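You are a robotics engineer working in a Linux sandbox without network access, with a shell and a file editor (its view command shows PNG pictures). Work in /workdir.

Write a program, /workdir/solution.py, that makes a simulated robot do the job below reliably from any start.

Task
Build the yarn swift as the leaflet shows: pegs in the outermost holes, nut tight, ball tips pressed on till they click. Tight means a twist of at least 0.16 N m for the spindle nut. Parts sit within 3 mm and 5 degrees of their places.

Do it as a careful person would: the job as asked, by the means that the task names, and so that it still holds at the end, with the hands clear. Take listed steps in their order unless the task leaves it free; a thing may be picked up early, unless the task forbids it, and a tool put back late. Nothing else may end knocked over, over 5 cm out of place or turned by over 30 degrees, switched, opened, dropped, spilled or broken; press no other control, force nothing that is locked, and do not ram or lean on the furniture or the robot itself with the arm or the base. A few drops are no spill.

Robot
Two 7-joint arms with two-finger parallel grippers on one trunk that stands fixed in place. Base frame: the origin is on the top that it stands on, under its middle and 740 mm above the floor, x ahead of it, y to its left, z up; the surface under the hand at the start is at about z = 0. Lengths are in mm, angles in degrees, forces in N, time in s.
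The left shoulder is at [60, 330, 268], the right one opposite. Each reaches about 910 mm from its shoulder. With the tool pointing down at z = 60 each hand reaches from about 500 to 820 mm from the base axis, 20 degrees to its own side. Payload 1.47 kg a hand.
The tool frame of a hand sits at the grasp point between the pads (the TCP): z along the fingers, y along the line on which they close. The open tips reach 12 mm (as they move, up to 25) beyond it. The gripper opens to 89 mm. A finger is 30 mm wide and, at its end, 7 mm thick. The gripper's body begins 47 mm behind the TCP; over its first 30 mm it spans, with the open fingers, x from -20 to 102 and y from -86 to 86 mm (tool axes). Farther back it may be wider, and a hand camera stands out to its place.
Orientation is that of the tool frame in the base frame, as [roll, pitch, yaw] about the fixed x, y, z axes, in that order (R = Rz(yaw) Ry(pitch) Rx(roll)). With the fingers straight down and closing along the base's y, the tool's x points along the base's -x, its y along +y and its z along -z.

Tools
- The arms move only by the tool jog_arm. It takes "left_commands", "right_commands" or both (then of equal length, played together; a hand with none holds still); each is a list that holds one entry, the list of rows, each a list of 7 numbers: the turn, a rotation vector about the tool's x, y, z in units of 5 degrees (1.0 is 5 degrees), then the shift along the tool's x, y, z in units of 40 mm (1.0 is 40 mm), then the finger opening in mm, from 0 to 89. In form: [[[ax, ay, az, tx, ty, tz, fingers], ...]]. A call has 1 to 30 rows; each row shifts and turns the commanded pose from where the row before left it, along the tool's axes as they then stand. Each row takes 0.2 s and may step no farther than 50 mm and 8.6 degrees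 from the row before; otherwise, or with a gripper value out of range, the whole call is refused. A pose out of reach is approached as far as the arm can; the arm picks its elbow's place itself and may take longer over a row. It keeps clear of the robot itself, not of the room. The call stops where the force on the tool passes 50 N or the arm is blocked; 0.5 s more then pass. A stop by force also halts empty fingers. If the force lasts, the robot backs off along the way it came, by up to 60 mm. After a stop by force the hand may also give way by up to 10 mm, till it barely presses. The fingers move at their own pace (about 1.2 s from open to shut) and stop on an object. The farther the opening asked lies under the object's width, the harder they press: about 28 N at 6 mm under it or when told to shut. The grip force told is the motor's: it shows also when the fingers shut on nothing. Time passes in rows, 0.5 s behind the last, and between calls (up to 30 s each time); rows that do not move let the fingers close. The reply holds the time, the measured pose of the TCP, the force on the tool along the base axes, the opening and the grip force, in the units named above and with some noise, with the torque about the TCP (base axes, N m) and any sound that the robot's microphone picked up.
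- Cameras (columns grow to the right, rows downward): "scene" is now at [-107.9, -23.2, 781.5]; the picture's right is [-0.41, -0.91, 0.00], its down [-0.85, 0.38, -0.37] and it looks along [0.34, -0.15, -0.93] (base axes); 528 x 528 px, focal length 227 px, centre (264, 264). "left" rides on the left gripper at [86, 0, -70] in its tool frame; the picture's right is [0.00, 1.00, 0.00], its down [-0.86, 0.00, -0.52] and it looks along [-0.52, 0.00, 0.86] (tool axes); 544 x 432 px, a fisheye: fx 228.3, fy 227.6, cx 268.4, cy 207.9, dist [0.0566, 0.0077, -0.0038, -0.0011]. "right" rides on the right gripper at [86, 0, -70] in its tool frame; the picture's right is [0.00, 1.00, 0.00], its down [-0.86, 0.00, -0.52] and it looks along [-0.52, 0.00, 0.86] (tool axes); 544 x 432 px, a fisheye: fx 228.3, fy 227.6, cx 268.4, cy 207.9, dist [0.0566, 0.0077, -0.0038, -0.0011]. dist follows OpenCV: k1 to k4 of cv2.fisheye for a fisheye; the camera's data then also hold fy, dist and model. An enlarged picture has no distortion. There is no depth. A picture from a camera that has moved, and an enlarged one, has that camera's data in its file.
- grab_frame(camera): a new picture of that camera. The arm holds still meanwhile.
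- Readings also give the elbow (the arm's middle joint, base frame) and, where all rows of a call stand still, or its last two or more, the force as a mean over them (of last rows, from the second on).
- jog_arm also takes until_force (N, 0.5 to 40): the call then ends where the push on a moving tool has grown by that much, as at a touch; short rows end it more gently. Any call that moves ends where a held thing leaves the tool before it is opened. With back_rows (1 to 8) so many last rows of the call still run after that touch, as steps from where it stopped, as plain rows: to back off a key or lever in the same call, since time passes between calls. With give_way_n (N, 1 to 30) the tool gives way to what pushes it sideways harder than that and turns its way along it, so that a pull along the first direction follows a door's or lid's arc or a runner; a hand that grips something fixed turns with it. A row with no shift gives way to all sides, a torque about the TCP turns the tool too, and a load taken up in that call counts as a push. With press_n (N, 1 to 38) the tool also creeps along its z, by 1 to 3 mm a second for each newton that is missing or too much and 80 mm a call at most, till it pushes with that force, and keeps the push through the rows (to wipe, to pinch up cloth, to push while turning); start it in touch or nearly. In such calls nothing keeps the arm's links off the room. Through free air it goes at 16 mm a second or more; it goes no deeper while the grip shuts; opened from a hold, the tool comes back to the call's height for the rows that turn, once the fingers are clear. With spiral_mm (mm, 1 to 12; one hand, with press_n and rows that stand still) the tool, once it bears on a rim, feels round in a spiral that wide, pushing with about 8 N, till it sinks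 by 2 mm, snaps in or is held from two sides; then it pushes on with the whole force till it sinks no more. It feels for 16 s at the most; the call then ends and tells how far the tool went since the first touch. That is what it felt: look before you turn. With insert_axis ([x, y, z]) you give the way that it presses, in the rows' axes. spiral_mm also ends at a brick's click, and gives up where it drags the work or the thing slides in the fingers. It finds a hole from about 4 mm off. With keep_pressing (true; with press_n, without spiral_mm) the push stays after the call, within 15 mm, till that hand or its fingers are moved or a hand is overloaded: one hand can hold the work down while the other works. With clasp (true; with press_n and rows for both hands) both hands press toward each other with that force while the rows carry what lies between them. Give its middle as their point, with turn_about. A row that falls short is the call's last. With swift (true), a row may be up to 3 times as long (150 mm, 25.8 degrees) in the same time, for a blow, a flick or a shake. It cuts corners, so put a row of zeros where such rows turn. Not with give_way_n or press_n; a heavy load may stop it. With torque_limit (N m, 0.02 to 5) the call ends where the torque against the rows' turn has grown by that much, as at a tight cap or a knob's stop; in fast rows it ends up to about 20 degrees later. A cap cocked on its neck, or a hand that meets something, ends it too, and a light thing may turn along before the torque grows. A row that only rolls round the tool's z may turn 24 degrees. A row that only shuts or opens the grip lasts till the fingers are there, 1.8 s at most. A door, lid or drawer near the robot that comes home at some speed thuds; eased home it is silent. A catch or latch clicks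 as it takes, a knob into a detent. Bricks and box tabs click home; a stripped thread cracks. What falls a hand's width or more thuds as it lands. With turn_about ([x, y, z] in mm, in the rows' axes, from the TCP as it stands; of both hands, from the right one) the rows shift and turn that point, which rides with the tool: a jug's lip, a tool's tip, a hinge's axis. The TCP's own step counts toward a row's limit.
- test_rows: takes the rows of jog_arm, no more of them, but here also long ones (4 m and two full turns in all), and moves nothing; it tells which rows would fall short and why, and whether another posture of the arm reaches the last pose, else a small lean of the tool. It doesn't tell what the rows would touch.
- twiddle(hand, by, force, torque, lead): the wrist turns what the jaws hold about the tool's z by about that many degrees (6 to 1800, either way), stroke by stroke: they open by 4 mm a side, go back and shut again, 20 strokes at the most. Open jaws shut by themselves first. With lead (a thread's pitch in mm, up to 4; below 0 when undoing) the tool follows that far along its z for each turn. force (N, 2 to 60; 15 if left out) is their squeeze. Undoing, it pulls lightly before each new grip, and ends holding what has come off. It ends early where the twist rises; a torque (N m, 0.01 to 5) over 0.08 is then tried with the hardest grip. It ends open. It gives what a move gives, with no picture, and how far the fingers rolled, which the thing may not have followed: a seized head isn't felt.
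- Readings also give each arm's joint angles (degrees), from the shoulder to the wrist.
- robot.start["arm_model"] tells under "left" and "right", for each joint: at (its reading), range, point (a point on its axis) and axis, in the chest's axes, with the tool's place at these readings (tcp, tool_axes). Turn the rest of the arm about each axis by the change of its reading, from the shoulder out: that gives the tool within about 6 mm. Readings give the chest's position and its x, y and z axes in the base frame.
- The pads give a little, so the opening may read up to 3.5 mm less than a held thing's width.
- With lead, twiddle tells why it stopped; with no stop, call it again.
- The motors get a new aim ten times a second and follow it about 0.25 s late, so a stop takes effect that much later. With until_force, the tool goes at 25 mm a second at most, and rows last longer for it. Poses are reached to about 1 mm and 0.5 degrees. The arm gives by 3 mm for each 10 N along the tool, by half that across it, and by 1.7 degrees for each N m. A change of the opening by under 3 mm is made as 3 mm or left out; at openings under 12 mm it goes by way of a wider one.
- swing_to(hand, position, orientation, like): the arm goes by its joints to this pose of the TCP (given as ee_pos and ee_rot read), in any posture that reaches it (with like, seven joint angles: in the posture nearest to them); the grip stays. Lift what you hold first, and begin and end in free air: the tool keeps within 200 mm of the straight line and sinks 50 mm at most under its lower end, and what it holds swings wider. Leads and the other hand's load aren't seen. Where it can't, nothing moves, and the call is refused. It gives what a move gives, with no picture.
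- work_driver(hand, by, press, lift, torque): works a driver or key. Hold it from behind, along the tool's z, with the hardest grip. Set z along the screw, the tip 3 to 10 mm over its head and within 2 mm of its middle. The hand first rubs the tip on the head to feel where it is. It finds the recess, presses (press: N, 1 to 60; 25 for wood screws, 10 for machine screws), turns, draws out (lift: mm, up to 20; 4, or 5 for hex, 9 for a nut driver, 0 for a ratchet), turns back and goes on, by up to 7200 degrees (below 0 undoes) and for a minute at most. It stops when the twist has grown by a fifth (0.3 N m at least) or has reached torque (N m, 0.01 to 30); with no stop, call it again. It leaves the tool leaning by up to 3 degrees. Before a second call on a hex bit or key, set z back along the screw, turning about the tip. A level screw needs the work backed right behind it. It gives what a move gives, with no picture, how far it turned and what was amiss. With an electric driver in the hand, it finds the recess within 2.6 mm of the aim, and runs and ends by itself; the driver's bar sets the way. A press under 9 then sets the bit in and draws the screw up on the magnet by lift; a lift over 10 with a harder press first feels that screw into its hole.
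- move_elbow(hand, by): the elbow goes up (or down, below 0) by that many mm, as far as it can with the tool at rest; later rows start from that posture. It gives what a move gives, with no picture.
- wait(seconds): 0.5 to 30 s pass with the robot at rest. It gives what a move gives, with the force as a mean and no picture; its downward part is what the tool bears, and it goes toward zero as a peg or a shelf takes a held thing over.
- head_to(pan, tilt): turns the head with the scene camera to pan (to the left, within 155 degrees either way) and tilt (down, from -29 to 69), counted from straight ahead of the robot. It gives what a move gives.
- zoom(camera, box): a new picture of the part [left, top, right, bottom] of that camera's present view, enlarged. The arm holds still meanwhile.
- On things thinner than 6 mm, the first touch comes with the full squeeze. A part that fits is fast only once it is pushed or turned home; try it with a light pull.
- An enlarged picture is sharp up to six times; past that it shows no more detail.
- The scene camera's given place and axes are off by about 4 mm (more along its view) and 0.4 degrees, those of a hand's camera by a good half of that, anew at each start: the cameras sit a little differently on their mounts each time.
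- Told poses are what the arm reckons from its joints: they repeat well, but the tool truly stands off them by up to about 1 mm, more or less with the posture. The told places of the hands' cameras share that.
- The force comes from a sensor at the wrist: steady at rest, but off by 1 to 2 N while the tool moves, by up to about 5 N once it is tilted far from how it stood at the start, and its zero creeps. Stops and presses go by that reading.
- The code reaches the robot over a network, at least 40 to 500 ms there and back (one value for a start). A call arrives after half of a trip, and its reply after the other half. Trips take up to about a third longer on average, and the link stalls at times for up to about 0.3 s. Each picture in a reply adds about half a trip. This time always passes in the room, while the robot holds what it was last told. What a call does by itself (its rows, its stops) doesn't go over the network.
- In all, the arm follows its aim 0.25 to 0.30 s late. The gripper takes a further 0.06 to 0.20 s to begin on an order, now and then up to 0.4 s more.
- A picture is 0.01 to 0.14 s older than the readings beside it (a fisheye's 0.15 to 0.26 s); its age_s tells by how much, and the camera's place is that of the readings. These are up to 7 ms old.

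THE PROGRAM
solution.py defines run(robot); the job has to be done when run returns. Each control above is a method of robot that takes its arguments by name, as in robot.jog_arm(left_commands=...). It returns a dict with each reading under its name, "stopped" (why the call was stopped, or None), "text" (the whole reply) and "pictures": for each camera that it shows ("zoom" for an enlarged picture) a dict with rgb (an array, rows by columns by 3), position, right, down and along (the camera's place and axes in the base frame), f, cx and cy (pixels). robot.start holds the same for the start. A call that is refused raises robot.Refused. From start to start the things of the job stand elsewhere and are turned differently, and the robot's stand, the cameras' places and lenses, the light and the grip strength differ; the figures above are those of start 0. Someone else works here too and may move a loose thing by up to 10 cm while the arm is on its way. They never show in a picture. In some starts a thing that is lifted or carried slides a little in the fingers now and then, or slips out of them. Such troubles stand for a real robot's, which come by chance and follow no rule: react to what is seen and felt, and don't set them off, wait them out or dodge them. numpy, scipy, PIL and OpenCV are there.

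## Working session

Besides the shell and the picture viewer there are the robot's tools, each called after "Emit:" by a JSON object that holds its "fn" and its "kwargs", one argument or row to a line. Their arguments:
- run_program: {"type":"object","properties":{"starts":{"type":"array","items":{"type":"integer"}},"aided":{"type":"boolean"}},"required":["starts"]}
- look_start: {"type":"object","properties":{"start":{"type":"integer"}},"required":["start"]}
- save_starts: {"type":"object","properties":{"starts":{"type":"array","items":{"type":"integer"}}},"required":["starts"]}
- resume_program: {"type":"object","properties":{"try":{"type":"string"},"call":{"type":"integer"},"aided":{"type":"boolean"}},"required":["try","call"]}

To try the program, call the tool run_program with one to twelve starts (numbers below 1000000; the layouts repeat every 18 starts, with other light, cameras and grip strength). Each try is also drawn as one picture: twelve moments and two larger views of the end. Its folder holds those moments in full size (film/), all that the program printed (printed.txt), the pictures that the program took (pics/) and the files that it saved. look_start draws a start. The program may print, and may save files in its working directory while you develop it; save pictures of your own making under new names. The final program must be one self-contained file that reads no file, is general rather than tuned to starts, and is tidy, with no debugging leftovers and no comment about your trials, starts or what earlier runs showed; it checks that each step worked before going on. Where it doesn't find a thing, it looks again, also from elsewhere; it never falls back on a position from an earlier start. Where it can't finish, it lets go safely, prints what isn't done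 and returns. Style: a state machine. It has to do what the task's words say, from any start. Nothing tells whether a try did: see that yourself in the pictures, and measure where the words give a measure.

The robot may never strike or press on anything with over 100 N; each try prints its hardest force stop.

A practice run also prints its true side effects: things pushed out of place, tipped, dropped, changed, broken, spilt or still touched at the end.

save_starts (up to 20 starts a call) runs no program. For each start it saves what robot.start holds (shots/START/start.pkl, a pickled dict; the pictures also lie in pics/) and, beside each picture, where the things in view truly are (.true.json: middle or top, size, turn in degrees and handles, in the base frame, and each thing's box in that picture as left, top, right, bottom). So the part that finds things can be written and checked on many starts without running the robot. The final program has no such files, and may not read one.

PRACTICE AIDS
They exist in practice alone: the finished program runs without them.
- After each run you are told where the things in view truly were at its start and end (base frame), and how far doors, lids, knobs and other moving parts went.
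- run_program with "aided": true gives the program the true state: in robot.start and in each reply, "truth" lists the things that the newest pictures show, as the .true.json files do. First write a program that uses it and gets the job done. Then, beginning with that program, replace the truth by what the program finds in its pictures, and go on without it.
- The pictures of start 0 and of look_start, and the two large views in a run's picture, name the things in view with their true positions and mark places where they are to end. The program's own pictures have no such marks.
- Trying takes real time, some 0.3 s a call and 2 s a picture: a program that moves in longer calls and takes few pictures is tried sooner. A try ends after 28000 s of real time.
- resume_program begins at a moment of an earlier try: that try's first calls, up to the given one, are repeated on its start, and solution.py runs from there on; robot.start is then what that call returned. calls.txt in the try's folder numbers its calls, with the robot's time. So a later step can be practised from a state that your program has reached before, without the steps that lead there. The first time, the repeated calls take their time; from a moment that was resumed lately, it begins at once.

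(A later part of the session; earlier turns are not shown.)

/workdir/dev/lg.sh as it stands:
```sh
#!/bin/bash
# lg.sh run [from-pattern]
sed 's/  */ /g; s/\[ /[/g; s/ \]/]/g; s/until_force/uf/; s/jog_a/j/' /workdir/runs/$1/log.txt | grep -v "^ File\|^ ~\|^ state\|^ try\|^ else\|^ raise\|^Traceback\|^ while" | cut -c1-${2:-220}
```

```bash
cd /workdir && grep -n "stopped in row" runs/037_start60/log.txt | head -3; sed -n 125,132p runs/037_start60/calls.txt | cut -c1-400; cat dev/trailer.py; for r in runs/03[367]_*; do n=$(grep -c spiral_mm $r/log.txt); echo "$r spirals $n: $(grep TROUBLE $r/log.txt | cut -c9-60 | sort | uniq -c | tr '\n' ';' | sed 's/  */ /g')"; done
```

```text
35:  28 53s jog_a r 11 {'until_force': 3.0} [ 274.6 -294.    86.6] [-179.8   27.9   -6.9] F [-0.1  0.  -1.9] T [-1 -3  0] w 8.1 27.2 stopped in row 9 (righ
82:  60 102s jog_a r 30 {'until_force': 6} [ 325.2 -332.4  110.7] [-179.9    0.9  -35.8] F [ 0.3 -0.3 -0.8] T [-8 -6  2] w 40.0 27.2 stopped in row 8 (righ
83:  61 103s jog_a r 30 {'until_force': 4} [ 324.8 -332.1  110.7] [-179.8    1.   -35.6] F [ 1.1  0.  -0.3] T [-5  4  0] w 40.0 27.2 stopped in row 4 (righ
125 199.4 s jog_arm
126 200.4 s jog_arm
127 201.5 s jog_arm
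128 204.7 s jog_arm
129 225.0 s jog_arm
130 226.2 s jog_arm
131 227.7 s jog_arm
132 229.6 s jog_arm


# ======== development wrapper
import builtins, pickle, io, base64, zlib, time, traceback, os
np.set_printoptions(precision=1, suppress=True, linewidth=200)
_log = open('log.txt', 'w')
def log(*a): builtins.print(*a, file=_log, flush=True)
def print(*a): log('PRINT', *a); builtins.print(*a)
_G = globals(); _N = {'calls': 0, 'fits': 0, 'sheet': []}
class _Proxy:
    def __init__(s, r): s._r = r; s.start = r.start; s.Refused = r.Refused
    def __getattr__(s, name):
        def f(**k):
            _N['calls'] += 1
            h = k.get('hand') or k.get('camera') or ('left' if 'left_commands' in k else 'right')
            try: o = getattr(s._r, name)(**k)
            except s.Refused as e: log(' ', _N['calls'], name, 'REFUSED', e); raise
            if name in ('zoom', 'grab_frame'): return o
            ex = {a: b for a, b in k.items() if 'commands' not in a and a not in ('hand', 'position', 'orientation', 'like')}
            g = lambda w: np.array(o[h + '_' + w])
            txt = [l for l in o['text'].split('\n') if l.strip() and not l.startswith(('left_', 'right_', 'chest', 'head pan', 'time_s', 'right joints', 'left joints'))]
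            log(' ', _N['calls'], '%.0fs' % o['time_s'], name[:5], h[0], len(k[h + '_commands'][0]) if name == 'jog_arm' else '', ex or '', g('ee_pos'), g('ee_rot'), 'F', g('contact_force'), 'T', (g('ft_torque') * 100).round().astype(int), 'w', g('width'), g('finger_force'), *[t[:22] if 'changed by as much' in t else t for t in txt])
            return o
        return f
class _P(pickle.Pickler):
    def persistent_id(s, o):
        if isinstance(o, _Proxy): return 'robot'
        if isinstance(o, type) and _G.get(o.__name__) is o: return o.__name__
class _U(pickle.Unpickler):
    def persistent_load(s, i): return s.robot if i == 'robot' else _G[i]
def _draw(p, solids, pose, text):
    im = p.rgb.astype(np.uint8)[..., ::-1].copy()
    for u in Trace(p, solids, pose).pixels: cv2.circle(im, tuple(int(v * 16) for v in u), 24, (0, 255, 0), -1, cv2.LINE_AA, 4)
    cv2.putText(im, text, (4, 28), 0, .9, (0, 255, 255), 2); return im
_fit = fit
def fit(pictures, solids, guess, spread, search, *k):
    r = _fit(pictures, solids, guess, spread, search, *k); _N['fits'] += 1
    who = traceback.extract_stack()[-2].name
    if who.startswith('<'): who = traceback.extract_stack()[-3].name
    log('  fit', _N['fits'], who, 'sup %.2f' % r.support, 'n', len(r.traces[0].points), 'at', place_of(r.pose), 'd', place_of(inv(guess) @ r.pose), turn_between(guess, r.pose))
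    cv2.imwrite('fit_%03d.jpg' % _N['fits'], _draw(pictures[0], solids, r.pose, '%d %s %.2f' % (_N['fits'], who, r.support)))
    _FITS.append((_N['fits'], _N['calls'], [(p.told, p.pose, p.gripper) for p in pictures], guess, r.pose, spread, search, [(type(x).__name__, tuple(x)) for x in solids])); pickle.dump(_FITS, open('fits.pkl', 'wb'))
    return r
_FITS = []
_shows = shows
def shows(*a):
    r = _shows(*a); log('  shows %.2f' % r); return r
_fit_mount = fit_mount
def fit_mount(*a):
    m, p = _fit_mount(*a); log('  mount', place_of(m), (turn_between(np.eye(4), m) * 10), 'body', place_of(p), yaw_of(p)); return m, p
_follow = Push.follow
def _f(s, poses):
    _follow(s, poses); log('     push F %.1f h %.1f' % (s.force, s.height), np.array(s.drift), 'rock' if traceback.extract_stack()[-2].name == 'rock' else '')
Push.follow = _f
def _wrap(name):
    f = getattr(Job, name)
    def g(self):
        if not _N.get('depth'):
            b = io.BytesIO(); _P(b).dump((self, name)); open('state_%04d.pkl' % _N['calls'], 'wb').write(b.getvalue())
        log('STATE', name, 'call', _N['calls'], 'built', len(self.built), self.part.name if self.part else '')
        try: return f(self)
        except Trouble as t: log('TROUBLE', t); raise
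    g.__name__ = name; setattr(Job, name, g)
import inspect, re
for _n in _STATES: _wrap(_n)
_run = run
def run(robot):
    r = _Proxy(robot)
    try:
        if _RESUME:
            u = _U(io.BytesIO(zlib.decompress(base64.b64decode(_RESUME[1])))); u.robot = r; job, name = u.load(); _N['calls'] = _RESUME[0]
            if 'experiment' in _G: return experiment(job, name)
            if hasattr(job, 'run'): return job.run(getattr(job, name))
            state = getattr(job, name)
            while state: state = state()
        else: _run(r)
    except Exception:
        log(traceback.format_exc()); builtins.print(traceback.format_exc()[-400:])
runs/033_start19 spirals 0:  1 the left arm was stopped: stopped (left hand): the h; 1 the left hand was stopped: stopped in row 7 (left ha;
runs/033_start20 spirals 0:  2 the ball does not go home; 4 the ball has caught on an edge; 1 the ball is not in its place;
runs/033_start21 spirals 0:  5 swing_to was refused: it found no way there; nothing; 1 the left hand was stopped: stopped in row 4 (left ha; 1 the nut is not where it was seen;
runs/033_start22 spirals 0: 
runs/033_start23 spirals 0: 
runs/033_start24 spirals 0:  1 the peg does not go home; 6 the peg has caught on an edge; 1 the peg is not in its place; 3 the peg is not where it was seen;
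runs/033_start28 spirals 0: 
runs/033_start29 spirals 0:  1 the fingers did not close on the washer;
runs/033_start30 spirals 0:  4 the peg does not go home; 1 the peg has caught on an edge; 1 the peg is not in its place; 2 the peg is not where it was seen; 1 the right hand was stopped: stopped in row 6 (right ;
runs/033_start31 spirals 1:  1 the fingers did not close on the spacer; 7 the peg has caught on an edge;
runs/033_start34 spirals 0:  1 the fingers did not close on the washer; 1 the nut does not get tight; 1 the peg has caught on an edge; 1 the peg is not in the fingers as it was taken; 6 the right hand was stopped: fell short;
runs/033_start35 spirals 2:  1 the fingers did not close on the spacer; 2 the foot did not go over the spindle; 1 the left arm was stopped: stopped (left hand): the h;
runs/036_start36 spirals 0:  1 the right arm was stopped: stopped (right hand): the;
runs/036_start38 spirals 0:  1 the ball does not go home; 1 the ball is not in its place;
runs/036_start39 spirals 1:  1 the left hand was stopped: stopped in row 4 (left ha;
runs/036_start42 spirals 0:  1 the foot is not in the fingers as it was taken; 2 the right hand was stopped: stopped in row 6 (right ;
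runs/036_start43 spirals 0:  1 the fingers did not close on the ball; 1 the right arm was stopped: stopped (right hand): the; 1 the right hand was stopped: stopped in row 6 (right ;
runs/036_start44 spirals 1: 
runs/036_start45 spirals 0:  1 the left arm was stopped: stopped (left hand): the h; 9 the washer cannot be brought to its place;
runs/036_start48 spirals 0:  5 the base is not where it was seen;
runs/036_start49 spirals 1:  1 the ball does not go home; 1 the ball is not in its place; 1 the ball is not where it was seen; 1 the left arm was stopped: stopped (left hand): the h; 1 the place for the peg is not where it was;
runs/036_start50 spirals 0: 
runs/036_start51 spirals 1:  2 the washer did not go down to its place;
runs/036_start53 spirals 1:  2 the left arm was stopped: stopped (left hand): the h;
runs/037_start54 spirals 0:  7 the foot cannot be brought to its place from where i; 2 the foot was not found; 1 the right hand was stopped: stopped in row 6 (right ;
runs/037_start55 spirals 1:  1 the fingers did not close on the washer; 1 the peg is not in the fingers as it was taken;
runs/037_start56 spirals 1:  1 the right hand was stopped: stopped in row 7 (right ; 1 the washer did not go down to its place;
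runs/037_start57 spirals 0: 
runs/037_start58 spirals 0:  1 the nut does not run down; 1 the right arm was stopped: stopped (right hand): the; 1 the washer did not go down to its place;
runs/037_start59 spirals 1: 
runs/037_start60 spirals 6:  1 the foot did not go down to its place; 2 the lower arm did not go down to its place; 3 the lower arm did not go over the spindle; 5 the lower arm is not in the fingers as it was taken;
runs/037_start61 spirals 0: 
runs/037_start62 spirals 1: 
runs/037_start63 spirals 3:  1 the foot did not go down to its place; 1 the left hand was stopped: stopped in row 4 (left ha; 1 the left hand was stopped: stopped in row 6 (left ha; 1 the lower arm did not go down to its place; 1 the lower arm is not in the fingers as it was taken;
runs/037_start64 spirals 0:  2 the fingers did not close on the washer; 2 the right hand was stopped: stopped in row 3 (right ; 4 the washer cannot be brought to its place from where; 2 the washer is not where it was seen;
runs/037_start65 spirals 0:  1 the left arm was stopped: stopped (left hand): the h; 1 the spacer did not go down to its place; 1 the spacer is not in the fingers as it was taken; 7 the spacer is not where it was seen;
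```

```bash
cd /workdir && dev/lg.sh 037_start65 200 | grep -v "fit_rest\|^PRINT" | awk '/STATE approach.*spacer/{f=1} f' | head -150
```

```text
STATE approach call 61 built 2 spacer
 62 110s swing l [407.6 61.7 289.] [-179.9 0.7 3.9] F [0. 0.4 0.2] T [-6 0 0] w 52.5 0.0
 63 112s swing l [283.1 -177.8 120.2] [-179.8 0.1 -14.8] F [0. 0.6 0.] T [-9 0 1] w 52.5 0.1
 64 114s j l 2 [284.1 -179.2 120.8] [-180. 0. -14.7] F [0.4 0.4 0.] T [-7 5 0] w 52.5 0.1
 fit 18 fitted sup 0.90 n 181 at [280.3 -181.7 0.] d [-3.3 -2.6 0.] [0. 0. 0.]
STATE pick call 65 built 2 spacer
 66 115s j l 1 [280.4 -182.2 96.3] [-180. 0. -14.7] F [0.2 0.2 0.2] T [-3 1 0] w 52.5 0.0
 67 117s j l 6 {'uf': 8} [279.8 -181.3 60.7] [-180. 0. -14.7] F [0.1 0.3 0.4] T [-4 1 0] w 52.5 0.0
 68 118s j l 1 [279.8 -182. 63.5] [-180. 0. -14.7] F [0.2 0.1 0.] T [-2 3 0] w 52.5 0.1
 69 119s j l 2 [279.9 -181.9 54.8] [-180. 0. -14.7] F [0.1 0.2 0.2] T [-4 1 0] w 52.5 0.0
 70 120s j l 2 [279.9 -182.1 51.8] [-180. 0. -14.7] F [0.1 0.1 0.3] T [-2 1 0] w 52.5 0.1
 71 122s j l 2 [280.2 -182. 51.8] [-180. 0. -15.2] F [0.2 0.2 0.2] T [-2 3 0] w 37.7 27.3
 fit 19 measure_load sup 0.98 n 138 at [279.9 -182.1 -0.] d [-0.2 -0.2 0.] [0. 0. 0.]
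 73 124s j l 6 [280.1 -181.8 76.] [-180. 0. -15.2] F [0.3 0.3 -0.5] T [-5 3 -1] w 37.7 27.3
 74 125s j l 4 [280.1 -181.5 122.] [-180. 0. -15.1] F [0. 0.1 -0.4] T [-2 -1 0] w 37.7 27.3
STATE bring call 74 built 2 spacer
 75 127s swing l [286.7 254.9 227.5] [179.9 0.2 38.] F [0. 0.2 -0.2] T [-4 -2 0] w 37.7 27.7
 fit 20 measure_load sup 0.95 n 137 at [286.7 254.2 176.2] d [0. -0.2 0.5] [0. 0. 0.]
 fit 21 measure_seat sup 0.96 n 42 at [286.9 254.3 0.] d [0. 0.1 0.] [0. 0. 0.]
STATE thread_on call 77 built 2 spacer
 78 129s j l 2 [286.6 254.6 178.2] [179.9 0.2 37.9] F [0.1 0.1 -0.2] T [-1 1 0] w 37.7 27.5
 79 130s j l 2 [286.5 254.5 170.6] [179.9 0.2 37.9] F [0.3 0. -0.1] T [-1 3 0] w 37.7 27.6
 80 131s j l 1 [286.7 255.5 178.4] [179.9 0.2 37.9] F [0. 0. -0.3] T [-1 -1 -1] w 37.7 27.3
 81 132s j l 2 [286.6 254.7 170.2] [179.9 0.2 37.9] F [0.1 0.1 -0.3] T [-2 0 -1] w 37.7 26.8
 82 135s j l 10 {'uf': 8} [286.7 255. 160.] [179.9 0.2 37.9] F [0.3 0.3 0.] T [-5 4 0] w 37.7 28.0
 83 137s j l 30 {'uf': 6} [286.7 255.1 135.7] [179.9 0.2 37.9] F [0.1 0.2 0.4] T [-4 1 0] w 22.4 1.1 stopped in row 10 (left hand): the held thing left the tool; the commanded pose is now the measured
 84 138s j l 30 {'uf': 4} [286.9 255.1 135.9] [179.8 0.1 37.9] F [-0.2 0.3 0.7] T [-4 -3 -1] w 7.3 28.3 stopped in row 2 (left
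 85 139s j l 24 {'uf': 6} [286.8 255.1 135.8] [179.8 0.1 37.9] F [-0.3 0.4 0.3] T [-9 -2 1] w 7.3 28.2 stopped in row 3 (left
 86 141s j l 30 {'uf': 4} [286.8 255.1 135.8] [179.8 0.1 37.9] F [-0.4 0.5 0.5] T [-7 -1 0] w 7.3 28.4 stopped in row 3 (left
 87 142s j l 24 {'uf': 6} [286.8 255.2 135.9] [179.8 0.1 37.9] F [-0.5 0.7 0.7] T [-6 -2 1] w 7.3 27.9 stopped in row 3 (left
 88 143s j l 30 {'uf': 4} [286.8 255.2 135.9] [179.8 0.1 37.9] F [-0.5 0.4 0.4] T [-8 -1 1] w 7.3 28.1 stopped in row 3 (left
 89 144s j l 24 {'uf': 6} [286.8 255.3 135.9] [179.8 0.1 37.9] F [-0.3 0.6 0.6] T [-7 1 1] w 7.3 27.9 stopped in row 3 (left
 90 145s j l 30 {'uf': 4} [286.8 255.3 135.9] [179.8 0.1 37.9] F [-0.3 0.5 0.4] T [-8 0 -2] w 7.3 27.9 stopped in row 3 (left
TROUBLE the spacer did not go down to its place
STATE recover call 90 built 2 spacer
 91 149s j l 16 [286.5 255. 228.7] [179.8 0.1 37.9] F [0. 0.3 -3.8] T [-6 -2 -1] w 7.3 27.6
STATE bring call 91 built 2 spacer
 92 150s swing l [286.8 254.3 228.4] [179.8 0.1 37.9] F [-0.1 0.4 -4.] T [-6 -3 -1] w 7.3 27.5
 fit 22 measure_load sup 0.26 n 75 at [288.1 252.2 182.9] d [0. -1.9 5.8] [0. 0. 0.]
TROUBLE the spacer is not in the fingers as it was taken
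STATE recover call 93 built 2 spacer
 94 151s j l 1 [286.8 254.2 228.1] [179.8 0.1 37.9] F [-0.1 0.2 -3.8] T [-4 -2 -1] w 7.3 27.6
STATE bring call 94 built 2 spacer
 95 153s swing l [343.1 -47.3 191.3] [-179. 0.4 0.1] F [-2.2 -0.5 -1.6] T [3 -22 -3] w 0.0 21.3 stopped (left hand): the held thing left the tool; the commanded pose is now the measured one
TROUBLE the left arm was stopped: stopped (left hand): the held thing left the tool; the commanded pose is now the measured one
STATE recover call 95 built 2 spacer
 96 155s j l 2 [349.2 -43.2 195.3] [-179.5 0. 0.8] F [0.1 0.2 0.4] T [-3 1 -1] w 51.5 0.0
 97 156s j l 1 [349.2 -43.2 195.4] [-179.5 0. 0.8] F [0. 0.2 0.4] T [-2 -1 -1] w 51.5 0.1
STATE search call 97 built 2 
 98 157s swing l [349.5 -43.4 236.2] [-179.5 0. 0.8] F [0.3 0.2 0.4] T [-4 3 0] w 51.5 0.0
 99 160s swing l [463.5 356.9 417.2] [-179.8 0.1 30.5] F [-0.1 -0.1 0.1] T [1 -2 0] w 51.5 0.0
 100 162s swing l [184.5 545.1 560.] [-180. -0.3 60.1] F [-0.2 -0.1 -0.2] T [0 -2 -1] w 51.5 0.1
 101 164s swing r [310.1 -43.4 430.8] [179.9 -0.1 0.] F [-0.5 -0.1 0.] T [0 -7 -2] w 88.9 0.1
STATE survey call 102 built 2 
 103 166s swing r [250.4 -250.5 430.1] [-180. -0.1 0.] F [-0.3 -0.2 -0.5] T [1 -5 -2] w 88.9 0.1
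 105 169s swing r [310. -330. 560.4] [179.9 0. 0.] F [-0.6 -0.5 -0.1] T [8 -7 -2] w 88.9 0.0
 106 171s swing l [339.3 353.3 500.3] [179.9 0.2 30.] F [0.3 0.3 0.2] T [-5 4 -1] w 51.5 0.0
 107 173s swing l [249.1 99.9 430.] [179.9 -0.1 0.] F [0.1 0.2 0.2] T [-3 1 0] w 51.5 0.0
 109 176s swing l [317.9 288. 431.4] [-179.9 -0.1 0.] F [-0.3 0.2 0.] T [-4 -5 -1] w 51.5 0.1
 110 178s swing l [250.1 449.3 430.3] [-179.9 -0.1 0.] F [-0.1 -0.1 0.2] T [1 -2 -1] w 51.5 0.0
 112 180s swing l [249.3 800. 430.3] [-179.9 0. 0.] F [0. 0.1 0.1] T [-1 0 -1] w 51.5 0.0
STATE choose call 113 built 2 
STATE approach call 113 built 2 spacer
 114 184s swing l [555.9 347.8 318.4] [-179.9 -0.3 -7.6] F [0.1 0. 0.3] T [0 2 -1] w 51.5 0.2
 115 186s swing l [253.1 -65.9 200.] [180. -0.1 -14.9] F [-0.2 0.1 0.2] T [-2 -4 -1] w 51.5 0.0
 116 189s swing l [334.1 -235.5 121.4] [179.7 0.1 -14.9] F [-0.2 0.3 0.] T [-4 -3 -1] w 51.5 0.0
 117 190s j l 2 [334.3 -235.5 121.5] [179.7 0.1 -14.9] F [-0.1 0.3 0.] T [-4 -1 -1] w 51.5 0.0
 fit 49 fitted sup 0.10 n 181 at [341.3 -237.7 0.] d [7. -2.4 0.] [0. 0. 0.]
TROUBLE the spacer is not where it was seen
STATE recover call 118 built 2 spacer
 119 193s j l 1 [334.3 -235.5 121.5] [179.7 0.1 -14.9] F [-0.2 0.2 0.1] T [-3 -3 -1] w 51.5 0.0
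STATE search call 119 built 2 
 120 196s swing l [299.6 321.3 379.8] [-180. -0.1 22.3] F [0.1 0.1 0.2] T [-2 2 -1] w 51.5 0.0
 121 198s swing l [184.8 546.8 560.3] [180. -0.2 60.] F [0. 0.2 0.1] T [-3 -1 0] w 51.5 0.0
 122 200s swing r [309.5 -219.6 429.2] [179.9 0. 0.] F [0.4 0.1 -0.8] T [-2 6 -2] w 88.9 0.0
STATE survey call 123 built 2 
 124 202s swing r [379.5 -89.7 430.] [179.7 0.1 0.1] F [-0.4 -0.2 -0.5] T [3 -8 -5] w 88.9 0.1
 126 204s swing r [310.6 -329.7 559.8] [179.9 0. 0.] F [-0.1 -0.5 -0.2] T [7 -1 -3] w 88.9 0.1
 127 206s swing l [349.2 427.7 500.1] [180. 0.2 29.9] F [0. 0.1 0.] T [-1 0 -1] w 51.5 0.1
 128 208s swing l [379.3 199.2 429.] [-179.7 0. 0.1] F [0. 0.2 0.] T [-4 2 -1] w 51.5 0.0
 130 210s swing l [380.1 488.9 429.8] [-180. 0.2 0.1] F [-0.2 0.4 0.] T [-6 -4 0] w 51.5 0.0
 132 212s swing l [380.5 779.6 429.9] [179.8 -0.1 0.] F [-0.1 0. 0.1] T [0 -1 0] w 51.5 0.1
STATE choose call 133 built 2 
STATE approach call 133 built 2 spacer
 134 216s swing l [495.1 262.3 379.9] [179.7 0.2 -7.] F [0.1 0.5 0.2] T [-7 2 -1] w 51.5 0.1
 135 219s swing l [169.4 -16.6 120.4] [179.9 0.1 -15.] F [0.3 0.2 0.3] T [-2 5 0] w 51.5 0.0
 136 220s j l 2 [169.4 -16.7 120.5] [179.9 0.1 -15.] F [0.3 0.2 0.1] T [-3 4 0] w 51.5 0.1
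 fit 76 fitted sup 0.11 n 182 at [161.6 -12.2 0.] d [-7.4 4.5 0.] [0. 0. 0.]
TROUBLE the spacer is not where it was seen
STATE recover call 137 built 2 spacer
 138 224s j l 1 [168.6 -17.3 121.4] [179.9 0.1 -15.] F [0.2 0.3 0.] T [-4 3 0] w 51.5 0.1
STATE search call 138 built 2 
 139 225s swing l [239. -17.3 156.9] [179.9 0.2 -15.] F [0. 0.3 0.] T [-4 0 0] w 51.5 0.1
 140 227s swing l [446.8 321.4 371.9] [179.7 -0.3 22.5] F [-0.1 0.3 0.4] T [-4 -1 -1] w 51.5 0.1
 141 229s swing l [184.6 546.4 560.] [179.8 -0.1 59.8] F [0.7 0.3 0.2] T [-5 10 0] w 51.5 0.1
 142 232s swing r [310.8 -17.9 430.6] [179.9 -0.1 0.] F [-0.4 -0.2 -0.3] T [2 -5 -3] w 88.9 0.0
STATE survey call 143 built 2 
 144 234s swing r [309.5 -159.7 430.4] [179.9 0. 0.] F [-0.3 -0.1 -0.1] T [1 -4 -2] w 88.9 0.1
 146 236s swing r [310.1 -330.5 559.8] [-180. -0.1 0.] F [-0.2 -0.4 -0.4] T [5 -2 -3] w 88.9 0.1
 147 238s swing l [309.7 289.6 429.5] [-179.9 0.1 0.] F [0.1 0.4 0.3] T [-6 1 0] w 51.5 0.0
 149 240s swing l [309.1 740.8 429.] [180. 0.2 0.2] F [0.2 0.1 -0.1] T [-1 3 -1] w 51.5 0.1
STATE choose call 150 built 2 
STATE approach call 150 built 2 spacer
 151 243s swing l [540.6 308.8 314.8] [180. -0.1 -52.5] F [0.1 0.7 0.3] T [-11 1 0] w 51.5 0.1
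 152 246s swing l [255. -64.2 200.6] [179.8 0.1 -104.9] F [0.2 0. -0.2] T [0 3 0] w 51.5 0.1
 153 248s swing l [336.6 -230.8 121.5] [179.8 0. -104.9] F [0.3 0.2 0.2] T [-4 5 1] w 51.5 0.0
 154 249s j l 2 [336.6 -230.8 121.6] [179.9 -0.1 -104.9] F [0. 0.1 0.4] T [-1 1 -1] w 51.5 0.1
 fit 103 fitted sup 0.15 n 180 at [334.5 -242.4 0.] d [-1.6 -11.2 0.] [0. 0. 0.]
TROUBLE the spacer is not where it was seen
STATE recover call 155 built 2 spacer
 156 252s j l 1 [336.6 -230.8 121.6] [179.9 -0.1 -104.9] F [0.1 0.2 0.3] T [-3 2 0] w 51.5 0.0
STATE search call 156 built 2 
 157 254s swing l [255.7 -64.5 200.8] [-180. -0.3 -104.9] F [-0.1 0.1 0.] T [-3 -2 0] w 51.5 0.1
 158 257s swing l [458. 316.6 396.6] [-179.9 -0.1 -22.6] F [0.1 0. 0.2] T [-1 1 0] w 51.5 0.1
 159 260s swing l [185.8 546.1 559.7] [-179.8 -0.1 60.1] F [0.1 0.3 0.1] T [-3 1 0] w 51.5 0.0
 160 261s swing r [309.9 -219.9 429.8] [179.8 0. 0.] F [-0.9 -0.3 -0.6] T [4 -12 -3] w 88.9 0.1
STATE survey call 161 built 2 
 162 263s swing r [250. -250.2 429.8] [-180. -0.2 0.] F [0. -0.2 -0.7] T [1 4 -4] w 88.9 0.1
 164 264s swing r [310.1 -330.5 560.2] [-180. -0.1 0.] F [-0.3 0.1 -0.7] T [-2 -3 -3] w 88.9 0.2
 165 267s swing l [340. 352.3 499.7] [180. 0.1 30.1] F [0. 0.2 0.1] T [-4 1 0] w 51.5 0.1
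 166 269s swing l [249.7 99.9 429.9] [179.9 -0.1 0.] F [0.1 0.1 -0.1] T [-1 1 0] w 51.5 0.1
 168 271s swing l [317.9 288.5 432.] [179.9 0. 0.] F [0. -0.3 -0.1] T [5 0 0] w 51.5 0.0
 169 273s swing l [249.9 450.5 430.] [-180. 0. 0.1] F [-0.1 0.2 0.] T [-2 -1 -1] w 51.5 0.1
 171 275s swing l [249.6 800.3 429.3] [-180. 0.1 0.1] F [-0.1 -0.1 -0.3] T [2 -1 0] w 51.5 0.3
STATE choose call 172 built 2 
STATE approach call 172 built 2 spacer
 173 278s swing l [602.7 432.9 387.7] [179.9 0.1 -37.2] F [-0.1 0.2 0.2] T [-1 -1 0] w 51.5 0.0
 174 280s swing l [467.7 -100.4 341.] [-179.9 0.1 -74.8] F [-0.2 0.1 0.2] T [-1 0 -1] w 51.5 0.0
 175 281s swing l [468.4 -99.3 121.3] [179.9 0. -74.9] F [0.6 0.2 0.2] T [-4 9 1] w 51.5 0.1
 176 282s j l 2 [468.5 -99.4 121.1] [179.9 0. -74.9] F [0.2 0.5 0.1] T [-6 3 0] w 51.5 0.0
 fit 130 fitted sup 0.10 n 181 at [464.3 -107.6 0.] d [-4.3 -8.3 0.] [0. 0. 0.]
TROUBLE the spacer is not where it was seen
STATE recover call 177 built 2 spacer
 178 286s j l 1 [468.5 -99.4 121.] [179.9 0. -74.9] F [0.3 0.6 0.1] T [-8 4 0] w 51.5 0.1
STATE search call 178 built 2 
 179 288s swing l [468.6 -99.7 341.7] [179.9 -0.1 -74.8] F [-0.1 0.3 -0.2] T [-3 -2 0] w 51.5 0.1
 180 290s swing l [496.1 381.2 485.2] [-179.9 0.1 -7.5] F [0.1 0.2 0.1] T [-2 2 1] w 51.5 0.0
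 181 293s swing l [185.6 546. 560.3] [179.8 0. 59.9] F [-0.2 0.4 0.1] T [-5 -3 0] w 51.5 0.0
 182 295s swing r [309.5 -98.8 429.7] [179.8 0. 0.] F [-0.1 -0.2 -0.1] T [3 -1 -3] w 88.9 0.1
STATE survey call 183 built 2 
 184 296s swing r [380.2 -89.9 430.] [179.9 0.1 0.] F [-0.6 -0.4 -0.1] T [6 -9 -2] w 88.9 0.0
 186 298s swing r [309.6 -330.2 560.3] [-179.9 -0.2 -0.1] F [-0.8 -0.6 -0.5] T [8 -11 -4] w 88.9 0.0
 187 300s swing l [348.4 428. 499.6] [179.8 -0.1 29.9] F [0. 0.2 0.2] T [-3 0 0] w 51.5 0.1
 188 302s swing l [379.1 199.5 429.9] [-179.9 0.1 -0.2] F [0.3 0.2 0.1] T [-2 4 0] w 51.5 0.1
 190 305s swing l [380.8 488.8 430.] [-179.9 0.1 -0.1] F [0.5 0.4 -0.1] T [-6 7 0] w 51.5 0.0
 192 307s swing l [380.1 779.9 429.5] [180. 0.1 0.] F [0.3 0. -0.3] T [0 4 1] w 51.5 0.1
STATE choose call 193 built 2 
STATE approach call 193 built 2 spacer
 194 310s swing l [565.8 293.4 335.] [179.9 -0.2 -67.3] F [0.4 0. 0.1] T [0 5 0] w 51.5 0.0
 195 313s swing l [246.2 -27.5 211.] [179.9 0.1 -134.9] F [0.3 0.1 0.] T [-1 4 0] w 51.5 0.1
```

```bash
cd /workdir && dev/lg.sh 037_start64 240 | grep -v "fit_rest\|^PRINT" | awk '/STATE choose.*built 6/{f=1} f' | head -150
```

```text
STATE choose call 176 built 6 upper arm
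 177 285s swing l [400.5 425.6 374.9] [180. 0.8 3.7] F [0. 0.1 0.4] T [0 1 0] w 46.4 0.0
 178 287s swing l [184.3 546.3 560.2] [179.9 0. 60.] F [-0.3 0. 0.2] T [0 -4 1] w 46.4 0.0
STATE approach call 178 built 6 washer
 179 290s swing r [277.8 -199.3 335.5] [-179.9 13.5 30.2] F [-0.2 0.4 0.2] T [-4 -6 1] w 88.7 0.1
 180 292s swing r [56.2 -214.9 100.2] [179.8 27.1 90.1] F [-0.1 0.4 -0.1] T [-6 -2 1] w 88.7 0.0
 181 294s j r 2 [56.2 -214.9 100.] [179.9 27. 90.] F [-0.2 0.4 -0.3] T [-8 -4 2] w 46.1 0.0
 fit 42 fitted sup 0.57 n 127 at [48.1 -214.9 0.] d [-8. 2.1 0.] [0. 0. 0.]
STATE pick call 182 built 6 washer
 183 296s j r 1 [48. -213.3 75.2] [179.8 27.2 90.] F [-0.1 0.4 -0.2] T [-8 -2 2] w 46.1 0.1
 184 298s j r 6 {'uf': 8} [48.1 -213.2 40.4] [179.8 27.1 90.] F [-0.2 0.3 -0.2] T [-7 -4 2] w 46.1 0.1
 185 299s j r 1 [48.3 -213.8 42.3] [179.8 27. 90.] F [-0.4 0.3 -0.4] T [-7 -7 3] w 46.1 0.0
 186 300s j r 2 [48. -212.9 34.] [179.8 27.1 90.] F [-0.2 0.2 0.] T [-4 -3 2] w 46.1 0.0
 187 301s j r 3 [48.4 -213.5 30.4] [179.8 27.1 90.] F [0. 0.1 -0.1] T [-2 -1 1] w 46.1 0.0
 188 303s j r 2 [47.9 -208.9 35.] [179.9 26.7 90.1] F [-0.5 0.5 0.] T [-7 -7 4] w 0.0 20.9 stops so far: 1, the hardest at 50 N stopped in row 2 (right hand): the force on the tool passed its limit at 50 N (the readings are from after the s
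TROUBLE the fingers did not close on the washer
STATE recover call 188 built 6 washer
 189 305s j r 2 [47.9 -208.8 35.1] [179.9 26.6 90.1] F [-0.5 0.7 -0.1] T [-9 -7 4] w 46.4 0.1 stops so far: 1, the hardest at 50 N
 190 308s j r 11 [47.7 -209.3 99.9] [179.9 26.6 90.1] F [-0.1 0.3 0.] T [-4 -3 0] w 46.4 0.0 stops so far: 1, the hardest at 50 N
STATE search call 190 built 6 
 191 310s swing r [310.4 -210.1 430.3] [-180. 0.3 -0.1] F [-0.1 0.3 -0.4] T [-5 -3 0] w 46.4 0.0 stops so far: 1, the hardest at 50 N
STATE choose call 192 built 6 
 193 312s swing r [276.4 -455.4 559.9] [-179.8 0.1 -29.8] F [-0.2 0.3 0.] T [-6 -3 0] w 46.4 0.0 stops so far: 1, the hardest at 50 N
STATE approach call 193 built 6 washer
 194 316s swing r [272.2 -199.4 335.7] [-179.6 13.4 30.6] F [-0.4 0.5 -0.3] T [-8 -7 5] w 46.4 0.0 stops so far: 1, the hardest at 50 N
 195 318s swing r [52.3 -220.6 100.1] [180. 26.8 89.9] F [-0.2 -0.1 -0.3] T [-2 -4 1] w 46.4 0.2 stops so far: 1, the hardest at 50 N
 196 319s j r 2 [52.2 -220.4 99.9] [179.9 26.8 89.9] F [0. -0.2 -0.2] T [2 -1 0] w 46.4 0.1 stops so far: 1, the hardest at 50 N
 fit 43 fitted sup 0.58 n 127 at [44.8 -220.4 0.] d [-7.5 1.8 0.] [0. 0. 0.]
STATE pick call 197 built 6 washer
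 198 321s j r 1 [44.7 -218.9 74.9] [179.9 27. 90.] F [0. 0.4 -0.2] T [-6 -1 0] w 46.4 0.0 stops so far: 1, the hardest at 50 N
 199 323s j r 6 {'uf': 8} [44.7 -219.2 39.5] [179.9 26.9 89.9] F [-0.3 0.2 -0.3] T [-4 -6 3] w 46.4 0.0 stops so far: 1, the hardest at 50 N
 200 324s j r 1 [44.8 -219. 41.8] [179.9 26.8 89.9] F [-0.2 0.3 -0.4] T [-6 -4 2] w 46.4 0.0 stops so far: 1, the hardest at 50 N
 201 325s j r 2 [44.8 -218.9 34.] [179.9 26.9 89.9] F [0. 0.3 -0.6] T [-9 -2 1] w 46.4 0.0 stops so far: 1, the hardest at 50 N
 202 326s j r 3 [44.8 -218.7 30.2] [179.9 26.9 89.9] F [-0.2 0.4 0.] T [-5 -4 2] w 46.4 0.1 stops so far: 1, the hardest at 50 N
 203 328s j r 2 [44.5 -216.2 33.6] [-180. 26.6 89.9] F [-0.3 0.2 1.2] T [-2 -6 3] w 0.0 22.3 stops so far: 1, the hardest at 50 N stopped in row 1 (right hand): the held thing left the tool; the commanded pose is now the measured one
TROUBLE the fingers did not close on the washer
STATE recover call 203 built 6 washer
 204 330s j r 2 [44.5 -216.1 33.5] [-180. 26.6 89.9] F [-0.4 0.1 0.1] T [-1 -8 3] w 46.1 0.0 stops so far: 1, the hardest at 50 N
 205 333s j r 12 [44.4 -216.9 99.7] [-180. 26.5 89.9] F [0. 0.5 -0.2] T [-9 -1 0] w 46.1 0.1 stops so far: 1, the hardest at 50 N
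STATE search call 205 built 6 
 206 336s swing r [309.7 -217.4 430.2] [-179.9 0. -0.1] F [0. 0.5 -0.2] T [-7 -4 0] w 46.1 0.1 stops so far: 1, the hardest at 50 N
STATE choose call 207 built 6 
 208 338s swing r [276.4 -455.1 560.] [-179.8 0.1 -30.1] F [0.3 0.2 0.] T [-2 2 0] w 46.1 0.0 stops so far: 1, the hardest at 50 N
STATE approach call 208 built 6 washer
 209 344s swing r [270.3 -186.9 328.9] [179.3 16.4 36.8] F [-0.2 0.1 -0.6] T [-4 -1 1] w 46.1 0.1 stops so far: 1, the hardest at 50 N
 210 346s swing r [50.8 -227.4 99.6] [179.9 33.1 105.1] F [-0.3 0.4 -0.4] T [-8 -7 2] w 46.1 0.1 stops so far: 1, the hardest at 50 N
 211 347s j r 2 [50.9 -227.3 99.5] [180. 33. 105.] F [0. 0.5 -0.3] T [-9 -2 -1] w 46.1 0.0 stops so far: 1, the hardest at 50 N
 fit 44 fitted sup 0.55 n 128 at [42.3 -230. 0.] d [-9.7 1. 0.] [0. 0. 0.]
STATE pick call 212 built 6 washer
 213 349s j r 1 [41.6 -226.2 75.1] [180. 33.1 104.9] F [-0.3 0.8 0.1] T [-8 -3 1] w 46.1 0.1 stops so far: 1, the hardest at 50 N
 214 351s j r 6 {'uf': 8} [41. -226.4 39.7] [-180. 33. 105.] F [-0.2 0.3 0.1] T [-4 -4 2] w 46.1 0.1 stops so far: 1, the hardest at 50 N
 215 352s j r 1 [41.1 -226.4 41.9] [180. 32.9 105.] F [0. 0.4 -0.1] T [-6 -1 -1] w 46.1 0.0 stops so far: 1, the hardest at 50 N
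 216 353s j r 2 [41.1 -226.4 33.7] [180. 33. 105.] F [0.1 0.6 0.] T [-7 0 -2] w 46.1 0.0 stops so far: 1, the hardest at 50 N
 217 354s j r 2 [40.9 -226.5 29.8] [180. 33. 105.] F [-0.1 0.4 -0.2] T [-7 -2 0] w 46.1 0.0 stops so far: 1, the hardest at 50 N
 218 356s j r 2 [40.6 -224.4 32.] [-179.8 32.8 105.] F [0.1 2.2 6.6] T [-4 10 -4] w 28.1 28.1 stops so far: 1, the hardest at 50 N
 219 357s j r 6 [41.3 -226.3 39.4] [180. 32.9 105.] F [0.1 0.8 0.1] T [-10 0 -2] w 0.0 18.2 stops so far: 1, the hardest at 50 N stopped in row 3 (right hand): the held thing left the tool; the commanded pose is now the measured one
TROUBLE the right hand was stopped: stopped in row 3 (right hand): the held thing left the tool; the commanded pose is now the measured one
STATE recover call 219 built 6 washer
 220 359s j r 2 [41.3 -226.2 39.3] [180. 32.9 105.] F [0. 0.7 -0.1] T [-9 -2 -1] w 46.4 0.0 stops so far: 1, the hardest at 50 N
 221 362s j r 11 [41.3 -226.9 99.6] [180. 32.8 105.] F [0.2 0.1 0.1] T [-1 1 -1] w 46.4 0.0 stops so far: 1, the hardest at 50 N
STATE search call 221 built 6 
 222 364s swing r [164.9 -125.8 251.] [176.4 15.9 52.2] F [0. 0.3 -0.1] T [-5 0 1] w 46.4 0.1 stops so far: 1, the hardest at 50 N
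 223 366s swing r [309.7 -226.4 430.] [179.8 0. 0.] F [-0.2 0.3 0.1] T [-6 -5 0] w 46.4 0.2 stops so far: 1, the hardest at 50 N
STATE choose call 224 built 6 
 225 369s swing r [275.8 -454.9 559.8] [179.9 -0.1 -30.] F [-0.2 0.2 0.] T [-3 -4 -1] w 46.4 0.0 stops so far: 1, the hardest at 50 N
STATE approach call 225 built 6 washer
 226 375s swing r [271.5 -199. 329.9] [-179.4 16.5 30.6] F [-0.3 0.5 -0.2] T [-8 -5 2] w 46.4 0.0 stops so far: 1, the hardest at 50 N
 227 377s swing r [50.3 -235.5 100.] [179.6 32.8 89.8] F [-0.1 0.3 0.] T [-5 -3 2] w 46.4 0.1 stops so far: 1, the hardest at 50 N
 228 378s j r 2 [50. -234.8 100.] [-179.9 33.1 90.2] F [-0.5 0.5 0.] T [-7 -8 5] w 46.4 0.0 stops so far: 1, the hardest at 50 N
 fit 45 fitted sup 0.57 n 127 at [43.1 -238. 0.] d [-7. 0.7 0.] [0. 0. 0.]
STATE pick call 229 built 6 washer
 230 380s j r 1 [43.3 -234.6 75.] [-180. 33.2 90.2] F [-0.1 0. -0.7] T [-5 -2 2] w 46.4 0.1 stops so far: 1, the hardest at 50 N
 231 382s j r 6 {'uf': 8} [43.2 -234.5 40.5] [-179.9 33.1 90.2] F [-0.2 0.6 0.2] T [-7 -5 3] w 46.4 0.0 stops so far: 1, the hardest at 50 N
 232 383s j r 1 [43.2 -234.6 41.8] [-179.9 33.1 90.2] F [-0.3 0.5 0.2] T [-5 -6 4] w 46.4 0.1 stops so far: 1, the hardest at 50 N
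 233 384s j r 2 [43.4 -233.9 33.8] [-179.9 33.1 90.2] F [-0.3 0.5 -0.3] T [-9 -6 3] w 46.4 0.0 stops so far: 1, the hardest at 50 N
 234 385s j r 2 [43.3 -234.5 30.1] [-179.9 33.1 90.2] F [-0.3 0.5 0.1] T [-7 -5 3] w 46.4 0.1 stops so far: 1, the hardest at 50 N
 235 387s j r 2 [43.2 -233.1 31.7] [179.9 33. 90.1] F [-0.6 0.9 5.2] T [-4 -9 2] w 28.1 27.6 stops so far: 1, the hardest at 50 N
 236 388s j r 6 [43.4 -234.2 40.6] [-179.9 33. 90.1] F [-0.3 0.5 0.] T [-8 -5 2] w 0.0 23.3 stops so far: 1, the hardest at 50 N stopped in row 3 (right hand): the held thing left the tool; the commanded pose is now the measured one
TROUBLE the right hand was stopped: stopped in row 3 (right hand): the held thing left the tool; the commanded pose is now the measured one
STATE recover call 236 built 6 washer
 237 390s j r 2 [43.3 -234.1 40.6] [-179.9 33.1 90.2] F [-0.3 0.6 0.] T [-8 -6 3] w 45.6 0.0 stops so far: 1, the hardest at 50 N
 238 393s j r 10 [43.3 -234.1 100.1] [-179.9 33. 90.2] F [-0.2 0.3 -0.1] T [-6 -5 2] w 45.6 0.0 stops so far: 1, the hardest at 50 N
STATE search call 238 built 6 
 239 396s swing r [310. -233.6 429.6] [180. -0.1 0.1] F [-0.2 0.3 0.] T [-6 -5 0] w 45.6 0.0 stops so far: 1, the hardest at 50 N
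STATE choose call 240 built 6 
 241 398s swing r [275.8 -455. 560.5] [179.9 0. -30.] F [-0.6 0.4 -0.1] T [-7 -9 0] w 45.6 0.1 stops so far: 1, the hardest at 50 N
TROUBLE the washer cannot be brought to its place from where it seems to lie
STATE recover call 241 built 6 washer
 242 403s j r 1 [276.7 -455. 559.4] [179.9 0. -30.] F [-0.3 0.2 0.] T [-5 -6 0] w 45.6 0.1 stops so far: 1, the hardest at 50 N
STATE search call 242 built 6 
 243 406s swing r [309.5 -320.8 429.9] [-180. -0.1 0.1] F [-0.1 0.3 -0.1] T [-5 -4 1] w 45.6 0.1 stops so far: 1, the hardest at 50 N
STATE survey call 244 built 6 
 245 407s swing r [249.7 -350.7 430.1] [-179.9 -0.2 0.1] F [-0.2 0.3 0.1] T [-5 -5 0] w 45.6 0.2 stops so far: 1, the hardest at 50 N
 247 410s swing r [276.3 -454.7 559.5] [-179.9 -0.1 -29.9] F [-0.1 0.1 0.1] T [-3 -4 -1] w 45.6 0.0 stops so far: 1, the hardest at 50 N
 248 413s swing l [383.7 328.5 501.7] [179.9 -0.2 30.1] F [-0.6 0.3 0.] T [-4 -8 1] w 46.4 0.0 stops so far: 1, the hardest at 50 N
 249 416s swing l [250.7 0.9 430.5] [179.9 0.1 0.3] F [-0.4 0.4 0.2] T [-5 -6 1] w 46.4 0.1 stops so far: 1, the hardest at 50 N
 251 419s swing l [250.5 350.1 429.4] [-179.9 0.1 0.1] F [-0.4 0.3 0.1] T [-4 -5 1] w 46.4 0.1 stops so far: 1, the hardest at 50 N
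 253 422s swing l [250.7 699.5 430.8] [-180. -0.2 -0.1] F [-0.2 -0.1 0.1] T [1 -4 1] w 46.4 0.1 stops so far: 1, the hardest at 50 N
STATE choose call 254 built 6 
 255 426s swing l [185.4 546.5 559.6] [179.9 0.2 60.2] F [-0.3 0.1 0.2] T [-1 -5 1] w 46.4 0.1 stops so far: 1, the hardest at 50 N
TROUBLE the washer cannot be brought to its place from where it seems to lie
STATE recover call 255 built 6 washer
 256 431s j l 1 [185.4 546.4 559.6] [179.9 0.2 60.1] F [-0.4 0.3 0.2] T [-4 -5 1] w 46.4 0.1 stops so far: 1, the hardest at 50 N
STATE search call 256 built 6 
 257 432s swing l [310.3 546.3 429.9] [179.9 -0.1 -0.1] F [-0.2 0.2 0.] T [-3 -4 1] w 46.4 0.1 stops so far: 1, the hardest at 50 N
STATE survey call 258 built 6 
 259 435s swing l [185.2 546.9 559.6] [-180. -0.3 60.] F [-0.3 0.2 0.2] T [-2 -5 1] w 46.4 0.1 stops so far: 1, the hardest at 50 N
 260 437s swing r [380.5 -189.1 430.3] [-180. 0.2 0.] F [-0.2 0.4 0.1] T [-6 -5 1] w 45.6 0.1 stops so far: 1, the hardest at 50 N
 262 439s swing r [275.8 -455.1 560.4] [-179.8 0. -30.3] F [-0.4 0.3 0.2] T [-6 -8 -1] w 45.6 0.0 stops so far: 1, the hardest at 50 N
 263 441s swing l [383.7 397.6 501.6] [-179.9 -0.3 30.] F [-0.2 0.2 0.1] T [-2 -3 1] w 46.4 0.1 stops so far: 1, the hardest at 50 N
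 264 443s swing l [379.9 99.2 429.6] [-179.9 0. -0.2] F [-0.1 0.1 0.1] T [-1 -1 1] w 46.4 0.1 stops so far: 1, the hardest at 50 N
 266 446s swing l [380.2 390.7 429.7] [180. -0.1 0.] F [-0.3 0. 0.2] T [0 -4 0] w 46.4 0.0 stops so far: 1, the hardest at 50 N
 268 448s swing l [380.4 678.3 429.7] [-179.9 0. -0.1] F [-0.4 0.5 0.1] T [-7 -6 1] w 46.4 0.0 stops so far: 1, the hardest at 50 N
STATE choose call 269 built 6 
 270 452s swing l [184.9 546.9 560.3] [-179.8 0.1 59.9] F [-0.2 0.4 0.1] T [-6 -3 1] w 46.4 0.0 stops so far: 1, the hardest at 50 N
TROUBLE the washer cannot be brought to its place from where it seems to lie
STATE recover call 270 built 6 washer
 271 457s j l 1 [185. 546.8 560.2] [-179.8 0.1 59.8] F [0. 0.2 0.1] T [-3 0 0] w 46.4 0.1 stops so far: 1, the hardest at 50 N
STATE search call 271 built 6 
 272 459s swing l [310.3 547.3 429.7] [-179.9 0.1 -0.1] F [-0.3 0.2 0.] T [-3 -5 0] w 46.4 0.0 stops so far: 1, the hardest at 50 N
STATE survey call 273 built 6 
 274 461s swing l [185.4 546.5 560.3] [179.9 -0.2 60.3] F [-0.1 0.1 0.] T [-2 -1 1] w 46.4 0.1 stops so far: 1, the hardest at 50 N
 275 463s swing r [310.3 -260.3 430.6] [179.9 -0.1 0.1] F [0.1 0.2 0.1] T [-6 -1 0] w 45.6 0.1 stops so far: 1, the hardest at 50 N
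 277 466s swing r [276.7 -455.2 559.6] [-179.9 0.2 -30.] F [-0.1 0.5 0.1] T [-8 -4 0] w 45.2 0.2 stops so far: 1, the hardest at 50 N
 278 468s swing l [325.2 401.9 499.5] [180. 0.1 30.] F [-0.4 0.2 0.3] T [-2 -5 1] w 46.4 0.1 stops so far: 1, the hardest at 50 N
 279 470s swing l [310.1 189.8 430.] [-179.9 0. 0.] F [-0.3 0.2 0.2] T [-2 -6 0] w 46.4 0.1 stops so far: 1, the hardest at 50 N
 281 473s swing l [395.4 393.5 434.7] [-180. 0. 0.] F [-0.2 0. 0.1] T [0 -3 0] w 46.4 0.1 stops so far: 1, the hardest at 50 N
 282 476s swing l [310.9 639.3 429.5] [-180. 0. 0.] F [-0.3 0.1 -0.1] T [-1 -4 0] w 46.4 0.1 stops so far: 1, the hardest at 50 N
STATE choose call 283 built 6 
 284 479s swing l [185.6 546.1 560.3] [-179.9 -0.1 60.1] F [-0.5 0.1 0.1] T [-1 -7 0] w 46.4 0.1 stops so far: 1, the hardest at 50 N
TROUBLE the washer cannot be brought to its place from where it seems to lie
STATE recover call 284 built 6 washer
 285 484s j l 1 [185.7 546.1 560.2] [-179.9 -0.1 60.1] F [-0.5 0.3 0.2] T [-3 -7 0] w 46.4 0.1 stops so far: 1, the hardest at 50 N
STATE search call 285 built 6 
 286 486s swing l [309.9 545.8 429.8] [179.9 0. 0.1] F [-0.2 0.4 0.3] T [-4 -3 0] w 46.4 0.1 stops so far: 1, the hardest at 50 N
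STATE survey call 287 built 6 
 288 489s swing l [184.9 546.4 560.4] [-179.9 0. 60.] F [-0.4 0.3 0.1] T [-3 -6 -1] w 46.4 0.1 stops so far: 1, the hardest at 50 N
 289 491s swing r [250.4 -349.9 429.5] [179.8 -0.1 0.1] F [0. 0.1 0.1] T [-2 -3 0] w 45.6 0.0 stops so far: 1, the hardest at 50 N
 291 493s swing r [276.5 -455.6 560.5] [-179.8 -0.1 -30.3] F [0. 0.3 -0.2] T [-6 -1 0] w 45.6 0.0 stops so far: 1, the hardest at 50 N
 292 496s swing l [383.6 328.4 500.5] [-179.7 -0.2 29.9] F [-0.2 0.2 0.] T [-2 -3 0] w 46.4 0.1 stops so far: 1, the hardest at 50 N
 293 498s swing l [249.4 0.3 429.4] [180. -0.3 -0.1] F [-0.3 0.3 0.1] T [-4 -4 0] w 46.4 0.1 stops so far: 1, the hardest at 50 N
 295 502s swing l [250.1 349.5 430.6] [-179.8 0. 0.] F [-0.3 0.2 0.3] T [-2 -5 -1] w 46.4 0.1 stops so far: 1, the hardest at 50 N
 297 504s swing l [249.4 700.4 429.7] [179.5 -0.2 0.1] F [-0.5 0.4 -0.1] T [-6 -9 -1] w 46.4 0.1 stops so far: 1, the hardest at 50 N
STATE choose call 298 built 6 
STATE approach call 298 built 6 washer
 299 508s swing l [389.8 253.1 294.8] [-180. -0.3 -112.7] F [-0.3 0.2 0.2] T [-3 -5 0] w 46.4 0.1 stops so far: 1, the hardest at 50 N
 300 510s swing l [65.7 103.7 131.] [179.8 0.1 134.9] F [-0.3 0.4 -0.1] T [-4 -4 0] w 46.4 0.1 stops so far: 1, the hardest at 50 N
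 301 512s swing l [-4.3 102.7 95.9] [179.9 0. 134.9] F [-0.2 0.1 0.] T [0 -3 -1] w 46.4 0.1 stops so far: 1, the hardest at 50 N
 302 513s j l 2 [-4.2 102.6 96.] [180. 0. 134.9] F [-0.3 0. 0.] T [1 -5 -1] w 46.4 0.1 stops so far: 1, the hardest at 50 N
 fit 46 fitted sup 0.00 n 151 at [7.2 97.4 0.] d [11.5 -5.8 0.] [0. 0. 0.]
```

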